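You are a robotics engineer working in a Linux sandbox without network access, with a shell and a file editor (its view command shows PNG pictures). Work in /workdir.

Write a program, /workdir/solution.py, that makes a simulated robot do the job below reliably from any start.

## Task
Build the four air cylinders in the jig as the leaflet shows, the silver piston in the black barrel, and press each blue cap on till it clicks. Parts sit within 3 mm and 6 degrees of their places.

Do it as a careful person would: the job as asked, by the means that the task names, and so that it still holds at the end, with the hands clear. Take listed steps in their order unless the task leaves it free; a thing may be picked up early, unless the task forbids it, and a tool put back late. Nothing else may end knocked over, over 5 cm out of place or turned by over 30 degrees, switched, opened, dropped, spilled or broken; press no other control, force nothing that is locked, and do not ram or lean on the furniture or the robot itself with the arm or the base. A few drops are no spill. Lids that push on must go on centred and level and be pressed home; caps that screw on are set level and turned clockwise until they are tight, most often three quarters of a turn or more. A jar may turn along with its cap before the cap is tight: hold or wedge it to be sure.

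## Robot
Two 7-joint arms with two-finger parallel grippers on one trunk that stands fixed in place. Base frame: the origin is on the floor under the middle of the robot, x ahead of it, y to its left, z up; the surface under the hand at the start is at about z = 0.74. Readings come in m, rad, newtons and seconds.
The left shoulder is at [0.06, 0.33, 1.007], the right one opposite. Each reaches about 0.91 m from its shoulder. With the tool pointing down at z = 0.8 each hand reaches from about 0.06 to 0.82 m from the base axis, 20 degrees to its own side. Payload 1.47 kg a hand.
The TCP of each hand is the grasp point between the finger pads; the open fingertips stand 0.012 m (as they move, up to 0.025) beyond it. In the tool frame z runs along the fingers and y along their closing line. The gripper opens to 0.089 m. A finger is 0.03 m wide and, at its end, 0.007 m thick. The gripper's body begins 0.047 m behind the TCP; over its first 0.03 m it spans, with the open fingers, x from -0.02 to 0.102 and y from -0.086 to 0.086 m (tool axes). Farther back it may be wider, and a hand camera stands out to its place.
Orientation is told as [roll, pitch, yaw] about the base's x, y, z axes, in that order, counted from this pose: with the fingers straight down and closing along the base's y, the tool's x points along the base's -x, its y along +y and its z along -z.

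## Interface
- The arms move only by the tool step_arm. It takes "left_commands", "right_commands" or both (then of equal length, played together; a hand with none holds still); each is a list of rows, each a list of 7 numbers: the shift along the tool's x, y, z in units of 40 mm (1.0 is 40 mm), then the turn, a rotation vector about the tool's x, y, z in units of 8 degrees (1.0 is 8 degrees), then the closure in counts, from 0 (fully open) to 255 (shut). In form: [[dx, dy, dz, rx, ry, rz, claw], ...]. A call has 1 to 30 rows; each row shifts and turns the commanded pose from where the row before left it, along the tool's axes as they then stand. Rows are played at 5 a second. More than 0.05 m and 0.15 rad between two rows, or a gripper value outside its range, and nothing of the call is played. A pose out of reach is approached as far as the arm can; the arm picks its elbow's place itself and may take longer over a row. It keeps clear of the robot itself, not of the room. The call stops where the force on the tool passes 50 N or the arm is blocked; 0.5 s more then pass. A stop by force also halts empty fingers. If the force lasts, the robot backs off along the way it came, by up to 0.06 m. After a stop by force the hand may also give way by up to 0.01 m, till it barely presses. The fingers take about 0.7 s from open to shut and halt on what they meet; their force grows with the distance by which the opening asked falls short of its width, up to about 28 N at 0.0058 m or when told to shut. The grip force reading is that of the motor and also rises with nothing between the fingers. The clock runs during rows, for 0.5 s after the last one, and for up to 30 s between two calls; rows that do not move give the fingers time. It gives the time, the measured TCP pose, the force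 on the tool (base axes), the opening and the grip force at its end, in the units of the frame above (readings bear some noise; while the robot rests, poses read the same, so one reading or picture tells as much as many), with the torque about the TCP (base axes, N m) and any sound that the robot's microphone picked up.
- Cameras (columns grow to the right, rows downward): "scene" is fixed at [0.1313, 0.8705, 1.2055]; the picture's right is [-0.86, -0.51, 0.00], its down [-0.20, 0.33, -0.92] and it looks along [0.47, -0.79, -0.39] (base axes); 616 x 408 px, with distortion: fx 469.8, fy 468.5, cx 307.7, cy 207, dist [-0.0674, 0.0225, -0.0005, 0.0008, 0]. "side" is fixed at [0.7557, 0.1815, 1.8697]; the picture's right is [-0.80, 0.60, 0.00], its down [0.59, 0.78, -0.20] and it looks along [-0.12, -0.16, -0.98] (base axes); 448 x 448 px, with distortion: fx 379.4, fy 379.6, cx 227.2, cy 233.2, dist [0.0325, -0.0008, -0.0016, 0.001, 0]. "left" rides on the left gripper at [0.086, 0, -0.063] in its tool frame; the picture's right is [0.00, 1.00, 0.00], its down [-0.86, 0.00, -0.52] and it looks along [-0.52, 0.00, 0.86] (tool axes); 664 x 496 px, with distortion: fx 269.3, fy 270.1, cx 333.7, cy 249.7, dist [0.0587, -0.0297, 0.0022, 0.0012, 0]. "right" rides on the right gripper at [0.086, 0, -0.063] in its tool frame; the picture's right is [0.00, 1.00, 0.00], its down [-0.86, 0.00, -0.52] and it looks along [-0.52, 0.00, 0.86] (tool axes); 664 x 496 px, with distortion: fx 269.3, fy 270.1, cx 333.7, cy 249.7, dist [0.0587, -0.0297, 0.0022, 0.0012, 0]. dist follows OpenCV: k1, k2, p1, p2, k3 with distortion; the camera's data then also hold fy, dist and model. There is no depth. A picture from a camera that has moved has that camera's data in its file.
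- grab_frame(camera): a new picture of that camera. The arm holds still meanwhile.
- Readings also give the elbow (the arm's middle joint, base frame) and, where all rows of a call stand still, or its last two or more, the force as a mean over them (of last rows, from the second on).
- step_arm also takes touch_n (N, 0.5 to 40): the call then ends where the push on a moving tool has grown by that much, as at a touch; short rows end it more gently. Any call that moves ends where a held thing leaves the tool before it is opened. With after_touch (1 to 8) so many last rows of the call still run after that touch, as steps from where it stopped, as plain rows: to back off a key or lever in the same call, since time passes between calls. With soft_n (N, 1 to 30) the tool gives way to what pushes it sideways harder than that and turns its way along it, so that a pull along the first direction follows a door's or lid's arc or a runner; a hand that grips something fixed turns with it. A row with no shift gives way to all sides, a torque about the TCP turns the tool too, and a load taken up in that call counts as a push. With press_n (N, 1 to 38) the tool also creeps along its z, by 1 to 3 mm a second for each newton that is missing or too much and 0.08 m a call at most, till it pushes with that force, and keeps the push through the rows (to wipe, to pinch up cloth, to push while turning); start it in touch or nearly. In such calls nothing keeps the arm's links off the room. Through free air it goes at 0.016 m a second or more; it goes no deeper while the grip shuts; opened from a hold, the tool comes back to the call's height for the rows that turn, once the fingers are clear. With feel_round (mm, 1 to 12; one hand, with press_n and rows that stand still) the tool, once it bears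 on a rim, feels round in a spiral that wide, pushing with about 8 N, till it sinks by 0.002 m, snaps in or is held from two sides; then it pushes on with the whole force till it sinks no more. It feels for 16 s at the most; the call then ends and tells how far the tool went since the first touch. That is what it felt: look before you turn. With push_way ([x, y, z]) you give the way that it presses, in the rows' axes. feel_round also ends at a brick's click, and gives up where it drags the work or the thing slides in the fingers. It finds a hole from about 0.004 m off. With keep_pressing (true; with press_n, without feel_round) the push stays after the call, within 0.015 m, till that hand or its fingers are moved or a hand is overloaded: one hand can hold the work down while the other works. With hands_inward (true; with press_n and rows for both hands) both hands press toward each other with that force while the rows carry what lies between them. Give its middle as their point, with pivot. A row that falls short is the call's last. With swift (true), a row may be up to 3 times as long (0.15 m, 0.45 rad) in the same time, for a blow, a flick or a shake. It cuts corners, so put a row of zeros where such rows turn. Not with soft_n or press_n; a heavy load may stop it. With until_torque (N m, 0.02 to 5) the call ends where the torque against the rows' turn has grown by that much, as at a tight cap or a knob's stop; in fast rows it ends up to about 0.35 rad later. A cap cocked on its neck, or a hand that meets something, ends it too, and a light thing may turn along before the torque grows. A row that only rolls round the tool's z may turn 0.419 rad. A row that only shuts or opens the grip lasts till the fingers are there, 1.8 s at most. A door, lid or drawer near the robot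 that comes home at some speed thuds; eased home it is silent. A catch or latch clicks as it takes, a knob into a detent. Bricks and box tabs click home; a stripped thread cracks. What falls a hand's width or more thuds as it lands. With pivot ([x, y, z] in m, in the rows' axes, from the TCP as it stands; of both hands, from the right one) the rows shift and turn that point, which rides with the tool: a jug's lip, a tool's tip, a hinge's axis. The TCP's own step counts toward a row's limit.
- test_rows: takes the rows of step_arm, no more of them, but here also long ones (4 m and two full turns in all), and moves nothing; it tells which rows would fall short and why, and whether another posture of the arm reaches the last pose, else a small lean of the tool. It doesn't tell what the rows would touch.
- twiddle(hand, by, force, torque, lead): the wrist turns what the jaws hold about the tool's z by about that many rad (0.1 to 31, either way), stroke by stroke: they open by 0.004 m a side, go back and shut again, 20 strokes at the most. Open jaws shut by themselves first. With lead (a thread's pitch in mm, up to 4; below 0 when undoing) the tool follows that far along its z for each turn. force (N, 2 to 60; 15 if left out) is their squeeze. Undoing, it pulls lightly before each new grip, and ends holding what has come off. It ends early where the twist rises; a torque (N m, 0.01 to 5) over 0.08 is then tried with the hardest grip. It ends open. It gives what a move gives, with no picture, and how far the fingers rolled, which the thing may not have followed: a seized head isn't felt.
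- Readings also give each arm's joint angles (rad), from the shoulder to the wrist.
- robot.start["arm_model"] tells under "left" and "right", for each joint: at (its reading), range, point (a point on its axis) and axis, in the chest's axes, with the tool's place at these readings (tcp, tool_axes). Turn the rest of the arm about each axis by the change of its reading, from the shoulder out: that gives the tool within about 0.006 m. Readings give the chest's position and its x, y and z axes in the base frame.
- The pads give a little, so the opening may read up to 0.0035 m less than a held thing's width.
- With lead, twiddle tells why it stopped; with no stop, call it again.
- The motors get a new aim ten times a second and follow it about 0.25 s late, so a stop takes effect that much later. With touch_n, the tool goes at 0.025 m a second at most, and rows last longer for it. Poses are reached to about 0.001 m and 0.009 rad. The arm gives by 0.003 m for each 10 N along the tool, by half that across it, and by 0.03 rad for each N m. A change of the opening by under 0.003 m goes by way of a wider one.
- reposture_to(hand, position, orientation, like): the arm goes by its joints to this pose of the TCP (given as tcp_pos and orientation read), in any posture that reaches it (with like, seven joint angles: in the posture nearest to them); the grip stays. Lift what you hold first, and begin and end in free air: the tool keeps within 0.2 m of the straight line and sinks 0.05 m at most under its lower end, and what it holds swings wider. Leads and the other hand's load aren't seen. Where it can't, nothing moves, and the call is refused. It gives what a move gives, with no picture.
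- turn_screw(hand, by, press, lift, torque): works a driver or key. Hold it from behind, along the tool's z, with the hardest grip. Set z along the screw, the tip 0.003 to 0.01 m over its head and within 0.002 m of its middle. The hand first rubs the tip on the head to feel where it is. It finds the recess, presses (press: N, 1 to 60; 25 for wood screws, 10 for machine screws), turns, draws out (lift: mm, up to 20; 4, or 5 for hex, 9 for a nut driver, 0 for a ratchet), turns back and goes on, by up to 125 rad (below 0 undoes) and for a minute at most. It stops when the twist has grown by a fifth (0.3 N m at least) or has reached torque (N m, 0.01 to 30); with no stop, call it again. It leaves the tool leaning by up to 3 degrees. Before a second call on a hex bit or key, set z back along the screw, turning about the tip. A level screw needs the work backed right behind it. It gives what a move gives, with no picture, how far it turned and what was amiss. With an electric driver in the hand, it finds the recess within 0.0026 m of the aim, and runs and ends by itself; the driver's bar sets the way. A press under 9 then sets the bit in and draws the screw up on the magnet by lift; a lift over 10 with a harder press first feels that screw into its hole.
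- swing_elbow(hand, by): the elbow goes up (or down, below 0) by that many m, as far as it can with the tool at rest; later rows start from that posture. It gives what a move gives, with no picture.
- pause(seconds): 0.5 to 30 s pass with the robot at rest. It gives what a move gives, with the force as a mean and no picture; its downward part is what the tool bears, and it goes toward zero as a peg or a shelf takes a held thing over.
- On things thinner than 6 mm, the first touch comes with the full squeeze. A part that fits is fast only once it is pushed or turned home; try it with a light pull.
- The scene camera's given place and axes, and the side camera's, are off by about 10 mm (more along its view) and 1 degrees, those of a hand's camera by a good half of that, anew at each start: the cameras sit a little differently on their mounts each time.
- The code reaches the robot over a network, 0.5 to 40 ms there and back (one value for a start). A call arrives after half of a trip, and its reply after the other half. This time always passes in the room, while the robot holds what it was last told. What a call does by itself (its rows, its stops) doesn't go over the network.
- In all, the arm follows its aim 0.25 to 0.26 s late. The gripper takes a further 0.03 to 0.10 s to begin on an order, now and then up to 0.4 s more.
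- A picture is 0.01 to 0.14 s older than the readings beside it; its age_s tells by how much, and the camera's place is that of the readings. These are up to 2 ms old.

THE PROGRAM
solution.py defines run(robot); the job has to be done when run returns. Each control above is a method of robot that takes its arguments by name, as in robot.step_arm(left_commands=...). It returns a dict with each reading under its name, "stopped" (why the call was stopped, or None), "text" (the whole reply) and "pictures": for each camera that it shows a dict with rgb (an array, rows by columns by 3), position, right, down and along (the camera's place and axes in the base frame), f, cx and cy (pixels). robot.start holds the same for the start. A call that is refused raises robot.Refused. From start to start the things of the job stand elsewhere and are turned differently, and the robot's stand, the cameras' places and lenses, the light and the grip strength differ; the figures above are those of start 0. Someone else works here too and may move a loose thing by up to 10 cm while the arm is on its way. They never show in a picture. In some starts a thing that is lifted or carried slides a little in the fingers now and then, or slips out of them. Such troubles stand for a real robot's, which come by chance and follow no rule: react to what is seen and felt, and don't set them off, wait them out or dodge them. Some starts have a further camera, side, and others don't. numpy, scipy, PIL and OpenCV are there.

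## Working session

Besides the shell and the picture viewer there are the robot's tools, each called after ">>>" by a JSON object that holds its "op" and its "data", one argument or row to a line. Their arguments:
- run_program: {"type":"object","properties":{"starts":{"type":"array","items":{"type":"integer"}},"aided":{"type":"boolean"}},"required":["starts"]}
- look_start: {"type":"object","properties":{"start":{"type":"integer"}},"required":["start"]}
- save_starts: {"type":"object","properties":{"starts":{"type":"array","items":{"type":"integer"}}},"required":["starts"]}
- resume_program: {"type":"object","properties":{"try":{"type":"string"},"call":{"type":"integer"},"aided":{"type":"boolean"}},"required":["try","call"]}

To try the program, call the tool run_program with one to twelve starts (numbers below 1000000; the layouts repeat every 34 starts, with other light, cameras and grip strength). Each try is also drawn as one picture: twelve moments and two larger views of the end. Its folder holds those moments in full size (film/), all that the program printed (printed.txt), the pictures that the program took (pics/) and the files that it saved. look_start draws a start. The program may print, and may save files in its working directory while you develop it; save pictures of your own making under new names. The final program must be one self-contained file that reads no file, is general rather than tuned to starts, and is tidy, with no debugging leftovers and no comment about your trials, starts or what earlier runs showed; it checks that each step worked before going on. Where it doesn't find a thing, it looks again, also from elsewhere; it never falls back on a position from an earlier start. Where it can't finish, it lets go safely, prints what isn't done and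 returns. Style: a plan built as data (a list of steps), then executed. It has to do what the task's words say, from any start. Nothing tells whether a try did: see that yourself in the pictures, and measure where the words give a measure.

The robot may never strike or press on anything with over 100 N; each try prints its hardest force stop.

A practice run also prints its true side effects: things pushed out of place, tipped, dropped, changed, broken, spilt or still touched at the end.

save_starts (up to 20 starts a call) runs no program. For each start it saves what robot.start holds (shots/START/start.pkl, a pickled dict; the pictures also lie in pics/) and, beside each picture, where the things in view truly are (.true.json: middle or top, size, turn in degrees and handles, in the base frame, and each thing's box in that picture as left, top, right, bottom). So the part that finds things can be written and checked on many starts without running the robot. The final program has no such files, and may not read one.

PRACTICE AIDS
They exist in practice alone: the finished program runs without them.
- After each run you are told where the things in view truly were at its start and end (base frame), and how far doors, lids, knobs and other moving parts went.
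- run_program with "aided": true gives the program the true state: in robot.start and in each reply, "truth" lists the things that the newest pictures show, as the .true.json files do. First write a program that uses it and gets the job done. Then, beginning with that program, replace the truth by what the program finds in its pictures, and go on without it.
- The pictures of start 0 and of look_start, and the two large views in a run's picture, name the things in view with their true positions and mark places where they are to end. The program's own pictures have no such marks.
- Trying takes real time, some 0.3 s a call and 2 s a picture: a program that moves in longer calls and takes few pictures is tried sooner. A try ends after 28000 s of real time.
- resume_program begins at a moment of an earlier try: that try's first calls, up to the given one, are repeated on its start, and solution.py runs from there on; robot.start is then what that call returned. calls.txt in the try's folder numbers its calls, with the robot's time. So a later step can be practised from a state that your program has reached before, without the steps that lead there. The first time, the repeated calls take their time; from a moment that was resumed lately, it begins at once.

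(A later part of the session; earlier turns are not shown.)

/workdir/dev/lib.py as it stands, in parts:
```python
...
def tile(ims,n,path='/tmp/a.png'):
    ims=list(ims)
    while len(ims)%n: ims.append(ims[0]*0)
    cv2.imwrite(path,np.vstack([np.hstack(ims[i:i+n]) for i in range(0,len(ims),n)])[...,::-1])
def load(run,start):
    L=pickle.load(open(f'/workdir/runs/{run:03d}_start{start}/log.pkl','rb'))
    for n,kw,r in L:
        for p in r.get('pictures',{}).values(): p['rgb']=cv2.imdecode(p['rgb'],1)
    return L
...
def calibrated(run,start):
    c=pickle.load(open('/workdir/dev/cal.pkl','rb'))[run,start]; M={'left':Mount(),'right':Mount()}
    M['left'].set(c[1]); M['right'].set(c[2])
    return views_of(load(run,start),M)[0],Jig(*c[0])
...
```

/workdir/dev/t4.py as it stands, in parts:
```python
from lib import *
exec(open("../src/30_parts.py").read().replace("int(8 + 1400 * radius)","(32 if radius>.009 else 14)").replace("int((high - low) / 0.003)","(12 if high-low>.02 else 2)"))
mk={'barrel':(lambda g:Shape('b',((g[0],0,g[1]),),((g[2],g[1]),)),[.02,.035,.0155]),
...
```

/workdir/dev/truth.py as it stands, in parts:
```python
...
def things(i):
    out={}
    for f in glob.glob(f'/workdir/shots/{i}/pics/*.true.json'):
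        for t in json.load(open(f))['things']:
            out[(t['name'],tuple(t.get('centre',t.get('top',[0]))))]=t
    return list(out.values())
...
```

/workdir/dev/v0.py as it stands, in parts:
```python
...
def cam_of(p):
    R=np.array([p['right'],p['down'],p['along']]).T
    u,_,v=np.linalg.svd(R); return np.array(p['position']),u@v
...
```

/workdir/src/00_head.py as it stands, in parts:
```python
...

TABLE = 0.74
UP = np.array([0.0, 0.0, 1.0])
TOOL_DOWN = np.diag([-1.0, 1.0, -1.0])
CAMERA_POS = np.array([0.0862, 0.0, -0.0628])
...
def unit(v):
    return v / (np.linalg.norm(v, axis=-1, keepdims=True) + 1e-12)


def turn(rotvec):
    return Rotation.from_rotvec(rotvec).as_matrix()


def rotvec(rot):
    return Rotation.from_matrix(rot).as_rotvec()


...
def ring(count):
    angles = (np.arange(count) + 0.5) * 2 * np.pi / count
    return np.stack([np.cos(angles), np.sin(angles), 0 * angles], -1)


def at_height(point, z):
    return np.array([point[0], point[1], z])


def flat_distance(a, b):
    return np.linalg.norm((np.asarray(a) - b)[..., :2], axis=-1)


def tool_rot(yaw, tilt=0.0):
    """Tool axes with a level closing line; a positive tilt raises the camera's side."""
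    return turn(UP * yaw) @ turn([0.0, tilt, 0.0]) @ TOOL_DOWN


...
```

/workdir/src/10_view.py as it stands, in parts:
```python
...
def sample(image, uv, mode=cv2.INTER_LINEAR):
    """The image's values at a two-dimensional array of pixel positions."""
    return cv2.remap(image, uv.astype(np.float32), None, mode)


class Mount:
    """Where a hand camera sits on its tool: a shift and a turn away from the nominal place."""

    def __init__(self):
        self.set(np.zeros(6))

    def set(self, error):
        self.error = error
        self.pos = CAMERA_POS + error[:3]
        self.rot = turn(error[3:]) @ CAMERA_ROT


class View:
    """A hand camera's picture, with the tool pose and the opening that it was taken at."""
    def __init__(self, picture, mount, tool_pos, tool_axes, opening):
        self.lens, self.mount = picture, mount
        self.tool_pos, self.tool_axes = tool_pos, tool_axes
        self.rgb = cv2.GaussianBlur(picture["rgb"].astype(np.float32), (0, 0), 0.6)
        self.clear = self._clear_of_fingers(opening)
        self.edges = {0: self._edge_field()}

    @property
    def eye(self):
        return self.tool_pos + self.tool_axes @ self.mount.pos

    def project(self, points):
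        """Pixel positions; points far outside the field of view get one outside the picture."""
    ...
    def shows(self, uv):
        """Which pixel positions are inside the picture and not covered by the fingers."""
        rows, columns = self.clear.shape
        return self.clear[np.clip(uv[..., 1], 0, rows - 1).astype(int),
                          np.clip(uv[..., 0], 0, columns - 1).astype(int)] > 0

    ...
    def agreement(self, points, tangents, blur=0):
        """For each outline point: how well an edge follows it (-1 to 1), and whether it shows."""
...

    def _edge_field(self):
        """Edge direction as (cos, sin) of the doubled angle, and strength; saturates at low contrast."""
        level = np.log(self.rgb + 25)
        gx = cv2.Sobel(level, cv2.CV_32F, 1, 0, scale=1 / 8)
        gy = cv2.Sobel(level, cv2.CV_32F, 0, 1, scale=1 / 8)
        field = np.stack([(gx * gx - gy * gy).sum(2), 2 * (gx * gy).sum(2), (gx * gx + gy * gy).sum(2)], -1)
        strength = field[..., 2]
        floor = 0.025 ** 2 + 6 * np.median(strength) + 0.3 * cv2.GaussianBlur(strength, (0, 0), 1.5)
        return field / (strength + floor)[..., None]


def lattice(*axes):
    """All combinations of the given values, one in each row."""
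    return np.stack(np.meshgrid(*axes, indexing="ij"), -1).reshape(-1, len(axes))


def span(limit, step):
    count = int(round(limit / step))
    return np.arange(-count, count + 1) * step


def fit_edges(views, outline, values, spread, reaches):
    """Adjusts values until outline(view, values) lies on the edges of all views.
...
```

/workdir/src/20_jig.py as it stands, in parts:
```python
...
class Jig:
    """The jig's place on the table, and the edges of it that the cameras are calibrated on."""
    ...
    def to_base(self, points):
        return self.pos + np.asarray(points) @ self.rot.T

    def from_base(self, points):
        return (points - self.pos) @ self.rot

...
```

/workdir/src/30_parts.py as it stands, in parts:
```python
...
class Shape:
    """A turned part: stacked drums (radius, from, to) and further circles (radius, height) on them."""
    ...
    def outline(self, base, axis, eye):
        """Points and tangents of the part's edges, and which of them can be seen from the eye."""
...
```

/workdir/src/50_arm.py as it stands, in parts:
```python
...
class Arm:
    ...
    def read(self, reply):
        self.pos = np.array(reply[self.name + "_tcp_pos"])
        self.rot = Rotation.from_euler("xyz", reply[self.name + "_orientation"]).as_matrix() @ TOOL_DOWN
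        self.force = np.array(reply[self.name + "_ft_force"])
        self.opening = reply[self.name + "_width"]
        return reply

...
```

```bash
cd /workdir/src; python3 - <<'E'
s=open('10_view.py').read()
s=s.replace('''        self.edges = {0: self._edge_field()}
''','''        self.edges = {0: self._edge_field()}
        self.texture = self._texture()
''')
s=s.replace('''        """Edge direction as (cos, sin) of the doubled angle, and strength; saturates at low contrast."""''','''        """Edge direction as (cos, sin) of the doubled angle; faint edges count nearly in full."""''')
a=s.index("        field = np.stack([(gx * gx"); b=s.index("def lattice")
s=s[:a]+'''        xx, xy, yy = (gx * gx).sum(2), (gx * gy).sum(2), (gy * gy).sum(2)
        strength = xx + yy
        floor = 0.025 ** 2 + 6 * np.median(strength) + 0.3 * cv2.GaussianBlur(strength, (0, 0), 1.5)
        return np.stack([xx - yy, 2 * xy], -1) / (strength + floor)[..., None]

    def _texture(self):
        """Near 1 on fine bright and dark lines, such as a spring's coils, and near 0 elsewhere."""
        level = np.log(self.rgb.mean(2) + 25)
        patch = cv2.getStructuringElement(cv2.MORPH_ELLIPSE, (5, 5))
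        ripple = (cv2.morphologyEx(level, cv2.MORPH_CLOSE, patch) - cv2.morphologyEx(level, cv2.MORPH_OPEN, patch)) ** 2
        return cv2.GaussianBlur(ripple / (ripple + 0.1 ** 2), (0, 0), 1)


'''+s[b:]
open('10_view.py','w').write(s)
s=open('30_parts.py').read().rstrip()+'''

    def evidence(self, view, bases, axis, blur):
        """How much the view looks like this part at each of the places, and what share of it shows."""
        middle = bases.mean(0)
        points, tangents, seen = self.outline(middle, axis, view.eye)
        agree, shown = view.agreement(points[seen] + (bases - middle)[:, None], tangents[seen], blur)
        return (agree * shown).mean(1), shown.mean(1)


class Coil(Shape):
    """A spring has no clean outline: it is known by the ripple of its wire."""

    def evidence(self, view, bases, axis, blur):
        middle = bases.mean(0)
        wire = Shape("", ((self.radius - 0.001, 0.001, self.height - 0.001),),
                     tuple((self.radius - 0.001, z) for z in np.linspace(0, self.height, 5)[1:-1]))
        halo = Shape("", ((self.radius + 0.002, -0.001, self.height + 0.001),))
        inside = wire.outline(middle, axis, view.eye)[0]
        around = halo.outline(middle, axis, view.eye)[0]
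        rim = cv2.convexHull(view.project(around).astype(np.float32))
        around = around[[cv2.pointPolygonTest(rim, uv, True) < 0.5 for uv in view.project(around).tolist()]]
        on, off = (view.project(points + (bases - middle)[:, None]) for points in (inside, around))
        shown, clear = view.shows(on), view.shows(off)
        clutter = (sample(view.texture, off) * clear).sum(1) / np.maximum(clear.sum(1), 1)
        return ((sample(view.texture, on) - clutter[:, None]) * shown).mean(1), shown.mean(1)


BARREL = Shape("barrel", ((0.01985, 0.0, 0.0346),), ((0.0157, 0.0349),))
PISTON = Shape("piston", ((0.01425, 0.0, 0.0056), (0.0048, 0.0056, 0.0465)))
SLIM_PISTON = Shape("piston", ((0.0111, 0.0, 0.0056), (0.0048, 0.0056, 0.0465)))
SPRING = Coil("spring", ((0.0082, 0.0, 0.019),))
CAP = Shape("cap", ((0.0146, 0.0, 0.0041), (0.0199, 0.0041, 0.0125)), ((0.00535, 0.0125),))
SHAPES = (BARREL, PISTON, SLIM_PISTON, SPRING, CAP)


@dataclass(eq=False)
class Part:
    """A part as it was seen: the middle of its foot, its axis, and how well it matched."""
    shape: Shape
    base: np.ndarray
    axis: np.ndarray
    score: float = 0.0
    colour: str = ""

    def __str__(self):
        return f"{self.colour} {self.shape.name}"

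    def at(self, height):
        return self.base + height * self.axis

    @property
    def middle(self):
        return self.at(self.shape.height / 2)


def best_views(views, point, count=5):
    showing = [view for view in views if view.shows(view.project(point + 0.012 * ring(6))).any()]
    return sorted(showing, key=lambda view: np.linalg.norm(view.eye - point))[:count]


def best_match(views, part, shifts, blur=0):
    """The part, moved by that one of the shifts which suits the views best."""
    total, weight, full = np.zeros(len(shifts)), np.zeros(len(shifts)), 1e-6
    for view in views:
        nearness = 1 / np.linalg.norm(view.eye - part.base) ** 2
        agree, shown = part.shape.evidence(view, part.base + shifts, part.axis, blur)
        total, weight, full = total + nearness * agree, weight + nearness * shown, max(full, nearness * shown.max())
    scores = total / np.maximum(weight, 0.8 * full)
    return replace(part, base=part.base + shifts[scores.argmax()], score=float(scores.max()))


def colour_of(views, part):
    """Red, blue, black or silver, judged along the part's axis against what lies around it."""
    own, around = [], []
    on_part = np.array([part.at(share * part.shape.height) for share in np.linspace(0.4, 0.95, 8)])
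    if part.shape is CAP:
        on_part = part.middle + 0.013 * unit(np.cross(part.axis, ring(8)))
    for view in views:
        uv, beside = view.project(on_part), view.project(at_height(part.middle, TABLE) + 0.045 * ring(24))
        if view.shows(uv).sum() > 3 and view.shows(beside).any():
            own.append(np.median(sample(view.rgb, uv[None])[0, view.shows(uv)], axis=0) + 3)
            around.append(np.median(sample(view.rgb, beside[None])[0, view.shows(beside)]) + 3)
    if not own:
        return ""
    red, green, blue = np.median(np.array(own) / np.array(around)[:, None], axis=0)
    part.rgb = np.array([red, green, blue])
    if red > 1.7 * green:
        return "red"
    if blue > 1.5 * red and blue > 1.1 * green and blue > 0.8:
        return "blue"
    return "black" if green < 0.5 else "silver"


def likely_places(views, shape, low, high, count):
    """Places between two corners where a standing part's most telling circle shows."""
    cell = 0.0015
    xs, ys = np.arange(low[0] - 0.025, high[0] + 0.025, cell), np.arange(low[1] - 0.025, high[1] + 0.025, cell)
    radius, _, z = max(shape.drums)
    grid = lattice(xs, ys, [TABLE + 0.002 + (z / 2 if shape is SPRING else z)]).reshape(len(xs), len(ys), 3)
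    total, weight = 0.0, 6.0
    for view in views:
        uv = view.project(grid).astype(np.float32)
        nearness = view.shows(uv) / ((grid - view.eye) ** 2).sum(-1)
        total = total + nearness[..., None] * (sample(view.texture, uv)[..., None] if shape is SPRING
                                               else edge_field(sample(view.rgb, uv)))
        weight = weight + nearness
    field = (total / weight[..., None]).astype(np.float32)
    dx, dy = np.meshgrid(span(0.024, cell), span(0.024, cell))
    away, angle = np.hypot(dx, dy), 2 * np.arctan2(dy, dx)
    band = np.exp(-0.5 * ((away - radius) / 0.001) ** 2)
    if shape is SPRING:
        core, halo = away < radius, np.abs(away - 2 * radius) < 0.003
        kernels = [core / core.sum() - halo / halo.sum()]
    else:
        kernels = [band * np.cos(angle) / band.sum(), band * np.sin(angle) / band.sum()]
    response = sum(cv2.filter2D(field[..., k], -1, kernel) for k, kernel in enumerate(kernels))
    peaks = (response == cv2.dilate(response, np.ones((9, 9)))) & (response > 0.06)
    return [at_height(place, TABLE) for place in grid[peaks][np.argsort(-response[peaks])][:count]]


def standing_at(views, shape, place, within=0.004):
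    """The best fit of a standing part near a place, on the table or on a tray."""
    part = Part(shape, at_height(place, TABLE), UP)
    views = best_views(views, part.middle)
    fits = []
    for floor in (0.0, TRAY_FLOOR):
        rough = best_match(views, part, lattice(span(within, 0.002), span(within, 0.002), [floor]), blur=1.5)
        fits.append(best_match(views, rough, lattice(span(0.0015, 0.0005), span(0.0015, 0.0005), [0])))
    part = max(fits, key=lambda fit: fit.score)
    part.colour = colour_of(views, part)
    return part


'''
open('30_parts.py','w').write(s)
s=open('10_view.py').read()
a=s.index("    def _edge_field"); b=s.index("def lattice")
blk=s[a:b]; s=s[:a].rstrip()+'\n\n\n'+s[b:]
import textwrap
blk=textwrap.dedent(blk).replace('_edge_field(self)','edge_field(rgb)').replace('\ndef _texture(self)','\n\ndef ripple_field(rgb)').replace('self.rgb','rgb')
s=s.replace('class Mount:',blk+'class Mount:').replace('self._edge_field()','edge_field(self.rgb)').replace('self._texture()','ripple_field(self.rgb)')
open('10_view.py','w').write(s)
s=open('00_head.py').read()
s=s.replace("TABLE = 0.74\n","TABLE = 0.74\nTRAY_FLOOR = 0.004\n")
open('00_head.py','w').write(s)
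E
cd ../dev; cat >> lib.py <<'E'
def shape_of(t): return BARREL if 'barrel' in t['name'] else CAP if 'cap' in t['name'] else SLIM_PISTON if t['size'][0]==.023 else PISTON if 'piston' in t['name'] else SPRING
E
cat > t5.py <<'E'
from lib import *
for run,st in eval(sys.argv[1]):
    V,jig=calibrated(run,st); V=V[2:]; T=things(st); t0=time.time()
    for sh in SHAPES:
        P=likely_places(V,sh,jig.pos-[.33,.62,0],jig.pos+[.4,.62,0],25); t1=time.time()
        F=[standing_at(V,sh,p) for p in P]; o=[];bad=[]
        for k,f in enumerate(F):
            t=min(T,key=lambda t:flat_distance(t['centre'],f.base)); d=flat_distance(t['centre'],f.base)
            if d<.004 and shape_of(t) is sh: o.append(f"#{k} {f.score:.2f} {f.colour[:4]}{f.rgb[1]:.1f} d{d*1000:.1f} z{(f.base[2]-t['foot_top_z'][0])*1000:.0f}")
            else: bad.append((round(f.score,2),f.colour[:4],t['name'][-6:] if d<.03 else jig.from_base(f.base)[:2].round(2).tolist()))
        print(st,sh.name,len(o),'|'.join(o),' BAD',sorted(bad,key=lambda b:-b[0])[:3])
    print('time',round(time.time()-t0),round(time.time()-t1,1))
E
python3 t5.py "[(6,1),(6,12)]" > /tmp/o & python3 t5.py "[(6,16),(6,21)]"; wait; cat /tmp/o
```

```text
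16 barrel 4 #0 0.70 red0.3 d0.1 z0|#1 0.70 red0.3 d0.5 z0|#2 0.58 silv1.0 d0.6 z0|#3 0.72 blac0.3 d0.6 z0  BAD [(0.33, 'blue', 'nd cap'), (0.3, 'silv', 'nd cap'), (0.24, 'blue', 'nd cap')]
16 piston 2 #0 0.69 blac0.2 d0.1 z0|#4 0.65 blac0.2 d0.5 z0  BAD [(0.42, 'silv', [0.08, -0.03]), (0.35, 'silv', 'on rod'), (0.19, 'silv', 'nd cap')]
16 piston 1 #0 0.48 silv0.8 d0.1 z0  BAD [(0.45, 'blac', 'on rod'), (0.45, 'blac', 'on rod'), (0.27, 'silv', [0.08, -0.03])]
16 spring 4 #0 0.42 silv0.8 d0.7 z0|#1 0.49 silv0.9 d1.2 z0|#4 0.45 silv1.1 d0.1 z0|#7 0.32 silv1.3 d1.2 z0  BAD [(0.48, 'blac', [0.43, -0.1]), (0.26, 'silv', [-0.04, -0.03]), (0.25, 'blac', [-0.04, 0.04])]
16 cap 4 #0 0.78 blue1.6 d0.1 z0|#1 0.77 blue1.5 d0.5 z0|#2 0.77 blue1.6 d0.8 z0|#7 0.79 blue1.7 d0.7 z0  BAD [(0.36, 'silv', [-0.0, 0.03]), (0.35, 'silv', [-0.0, -0.03]), (0.34, 'red', 'barrel')]
time 8 0.4
21 barrel 4 #0 0.72 red0.4 d0.9 z0|#1 0.70 blac0.3 d0.6 z0|#2 0.74 red0.4 d0.7 z0|#3 0.57 silv1.0 d0.5 z0  BAD [(0.26, 'blue', 'nd cap'), (0.24, 'blue', 'nd cap'), (0.19, 'blue', 'nd cap')]
21 piston 3 #0 0.69 blac0.3 d0.3 z0|#1 0.68 blac0.2 d0.3 z0|#2 0.65 blac0.3 d0.5 z0  BAD [(0.4, 'silv', 'on rod'), (0.16, 'silv', 'nd cap'), (0.15, 'red', 'barrel')]
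21 piston 1 #0 0.55 silv0.9 d0.2 z0  BAD [(0.46, 'blac', 'on rod'), (0.45, 'blac', 'on rod'), (0.44, 'blac', 'on rod')]
21 spring 4 #0 0.62 silv1.1 d0.9 z0|#1 0.49 silv0.8 d0.5 z0|#2 0.59 silv1.3 d0.3 z0|#3 0.52 silv0.8 d0.9 z0  BAD [(0.29, 'silv', [-0.04, -0.03]), (0.27, 'blac', [-0.04, 0.04]), (0.22, 'silv', [-0.04, -0.1])]
21 cap 4 #0 0.78 blue1.7 d0.8 z0|#1 0.75 blue1.2 d0.6 z0|#4 0.77 blue1.5 d0.3 z0|#6 0.46 blue1.6 d1.8 z6  BAD [(0.42, 'red', 'barrel'), (0.41, 'red', 'barrel'), (0.35, 'red', 'barrel')]
time 6 0.3
1 barrel 4 #0 0.70 red0.3 d0.5 z0|#1 0.71 red0.2 d0.8 z0|#2 0.69 blac0.1 d0.8 z0|#3 0.54 silv0.7 d0.1 z0  BAD [(0.23, 'silv', [-0.0, -0.03]), (0.23, 'silv', 'nd cap'), (0.22, 'blue', 'nd cap')]
1 piston 3 #0 0.70 blac0.3 d0.7 z0|#1 0.67 blac0.3 d0.5 z0|#2 0.65 blac0.3 d0.5 z0  BAD [(0.33, 'silv', 'on rod'), (0.16, 'silv', 'nd cap'), (0.14, 'silv', 'nd cap')]
1 piston 1 #7 0.45 silv0.9 d0.7 z0  BAD [(0.49, 'blac', 'on rod'), (0.44, 'blac', 'on rod'), (0.42, 'blac', 'on rod')]
1 spring 4 #0 0.54 silv0.7 d0.1 z0|#1 0.46 silv0.7 d0.5 z0|#6 0.37 silv0.8 d0.5 z0|#7 0.26 silv1.2 d0.7 z0  BAD [(0.31, 'silv', [-0.04, -0.04]), (0.28, 'blac', [-0.04, 0.04]), (0.27, 'silv', [-0.04, -0.1])]
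1 cap 4 #0 0.77 blue1.5 d0.5 z0|#1 0.78 blue1.5 d0.5 z0|#2 0.78 blue1.6 d0.5 z0|#3 0.76 blue1.5 d0.1 z0  BAD [(0.4, 'blac', 'barrel'), (0.36, 'red', 'barrel'), (0.33, 'silv', [0.0, -0.03])]
time 8 0.4
12 barrel 4 #0 0.72 red0.2 d0.1 z0|#1 0.58 silv0.6 d0.1 z0|#2 0.59 silv1.0 d1.8 z0|#3 0.73 red0.3 d0.7 z0  BAD [(0.3, 'blue', 'nd cap'), (0.22, 'red', 'barrel'), (0.22, 'silv', [-0.0, 0.03])]
12 piston 3 #0 0.59 blac0.3 d0.1 z0|#3 0.67 blac0.3 d0.4 z0|#4 0.60 blac0.3 d0.7 z0  BAD [(0.39, 'silv', 'on rod'), (0.29, 'silv', 'barrel'), (0.19, 'silv', 'barrel')]
12 piston 1 #1 0.53 silv0.8 d0.7 z0  BAD [(0.47, 'blac', 'on rod'), (0.47, 'blac', 'on rod'), (0.45, 'blac', 'on rod')]
12 spring 4 #0 0.46 silv1.1 d1.2 z0|#1 0.32 silv0.9 d0.5 z0|#2 0.40 silv0.9 d0.6 z0|#3 0.37 silv1.0 d1.7 z0  BAD [(0.26, 'blac', [-0.04, -0.04]), (0.23, 'silv', [-0.04, 0.03]), (0.21, 'silv', [-0.04, -0.1])]
12 cap 4 #0 0.77 blue1.6 d0.6 z0|#1 0.76 silv1.6 d0.5 z0|#2 0.74 blue1.4 d0.5 z0|#3 0.74 blue1.3 d0.6 z0  BAD [(0.54, 'red', 'barrel'), (0.38, 'silv', [0.0, 0.03]), (0.36, 'silv', [0.0, -0.03])]
time 6 0.3
```

```bash
cd /workdir/src; cat > 25_leaflet.py <<'E'
class Leaflet:
    """The leaflet leans on its stand behind the jig; the hands have to keep off it."""
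    WIDTH, LENGTH, LEAN = 0.42, 0.297, np.radians(55)

    def __init__(self, jig, views):
        """Finds it as a rectangle that is lighter inside than outside."""
        best = np.r_[jig.to_base([0.24, 0, 0])[:2], jig.yaw]
        for limits, step in (((0.1, 0.2, 0.3), 0.0125), ((0.02, 0.02, 0.06), 0.004), ((0.005, 0.005, 0.02), 0.0015)):
            trials = best + lattice(span(limits[0], step), span(limits[1], step), span(limits[2], 4 * step))
            inside, outside = (self._border(trials, margin) for margin in (-step - 0.001, step + 0.001))
            contrast = np.zeros(len(trials))
            for view in views:
                on, off = view.project(inside), view.project(outside)
                gain = np.log((sample(view.rgb, on)[..., 0] + 10) / (sample(view.rgb, off)[..., 0] + 10))
                contrast += (np.clip(gain, -0.6, 0.6) * view.shows(on) * view.shows(off)).sum(1)
            best = trials[contrast.argmax()]
        self.pos, self.rot = at_height(best, TABLE), turn(UP * best[2])

    def _border(self, trials, margin):
        edge = np.vstack([lattice([-margin], np.linspace(-0.48, 0.48, 14) * self.WIDTH),
                          lattice(np.linspace(0.03, 0.9, 7) * self.LENGTH, np.array([-1, 1]) * (self.WIDTH / 2 + margin))])
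        back, left, z = edge[:, 0] * np.cos(self.LEAN), edge[:, 1], TABLE + edge[:, 0] * np.sin(self.LEAN)
        x, y, yaw = trials.T[..., None]
        return np.stack(np.broadcast_arrays(x + back * np.cos(yaw) - left * np.sin(yaw),
                                            y + back * np.sin(yaw) + left * np.cos(yaw), z), -1)

    def distance(self, points):
        """About how far the points are from the wedge that the leaflet and its stand fill."""
        back, left, z = np.moveaxis((points - self.pos) @ self.rot, -1, 0)
        gaps = [np.maximum(z * np.cos(self.LEAN) - back * np.sin(self.LEAN), -back),
                np.abs(left) - self.WIDTH / 2, z - self.LENGTH * np.sin(self.LEAN)]
        return box_distance(np.stack(gaps, -1))


E
python3 - <<'E'
s=open('00_head.py').read()
s=s.replace('''def tool_rot(''','''def box_distance(gaps):
    """The signed distance from a box, given the gaps to its faces along each axis."""
    return np.linalg.norm(np.maximum(gaps, 0), axis=-1) + np.minimum(gaps.max(-1), 0)


def tool_rot(''')
open('00_head.py','w').write(s)
E
cd ../dev; cat > t6.py <<'E'
from lib import *
for run,st in [(6,1),(6,12),(6,16),(6,21)]:
    V,jig=calibrated(run,st); t=time.time(); lf=Leaflet(jig,V); t=time.time()-t
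    def ol(v,x):
        R=turn(UP*x[2]); up=R@[np.cos(x[5]),0,np.sin(x[5])]; le=R[:,1]; p=np.r_[x[:2],TABLE+x[6]]
        a=np.linspace(-.48,.48,30)[:,None]; b=np.linspace(.02,.98,25)[:,None]
        P=np.vstack([p+a*x[3]*le,p+a*x[3]*le+up*x[4],p+x[3]/2*le+b*x[4]*up,p-x[3]/2*le+b*x[4]*up])
        return P,np.vstack([np.tile(le,(60,1)),np.tile(up,(50,1))]),np.ones(110,bool)
    x,sh=fit_edges(V,ol,[*lf.pos[:2],rotvec(lf.rot)[2],.42,.297,.96,0.002],[.02,.02,.05,.03,.05,.2,.003],(15,12,8,6,4,3,2,2))
    print(st,lf.pos,rotvec(lf.rot)[2].round(3),x,round(sh,2),round(t,1))
ims=[]
J=pickle.load(open('jigs.pkl','rb'))
for i in range(34):
    s=pickle.load(open(f'../shots/{i}/start.pkl','rb')); p=s['pictures']['scene']
    import v0
    C,R=v0.cam_of(p); m=Mount(); m.pos=np.zeros(3); m.rot=np.eye(3); v=View(p,m,C,R,.08); v.clear[2:-2,2:-2]=1
    lf=Leaflet(Jig(*J[i]),[v]); up=lf.rot@[np.cos(.96),0,np.sin(.96)]
    X=lf.pos+np.linspace(.27,.02,190)[:,None,None]*up+np.linspace(.12,-.11,175)[None,:,None]*lf.rot[:,1]
    ims.append(sample(p['rgb'],v.project(X),cv2.INTER_CUBIC))
tile(ims,9,'/tmp/d.png')
E
python3 t6.py
```

```text
1 [ 0.811 -0.083  0.74 ] 0.04 [ 0.807  -0.0867  0.0298  0.4201  0.3016  1.0461  0.0052] 0.97 0.4
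12 [0.7945 0.0117 0.74  ] -0.039 [ 0.7905  0.0099 -0.0409  0.4211  0.2924  1.0197  0.0054] 0.98 0.3
16 [0.8039 0.007  0.74  ] -0.0 [ 0.7997  0.0023 -0.0016  0.4204  0.2591  1.0455  0.0051] 0.96 0.3
21 [0.8138 0.1667 0.74  ] -0.014 [ 0.8085  0.1755 -0.0181  0.421   0.2843  1.0457  0.0054] 0.97 0.3
```

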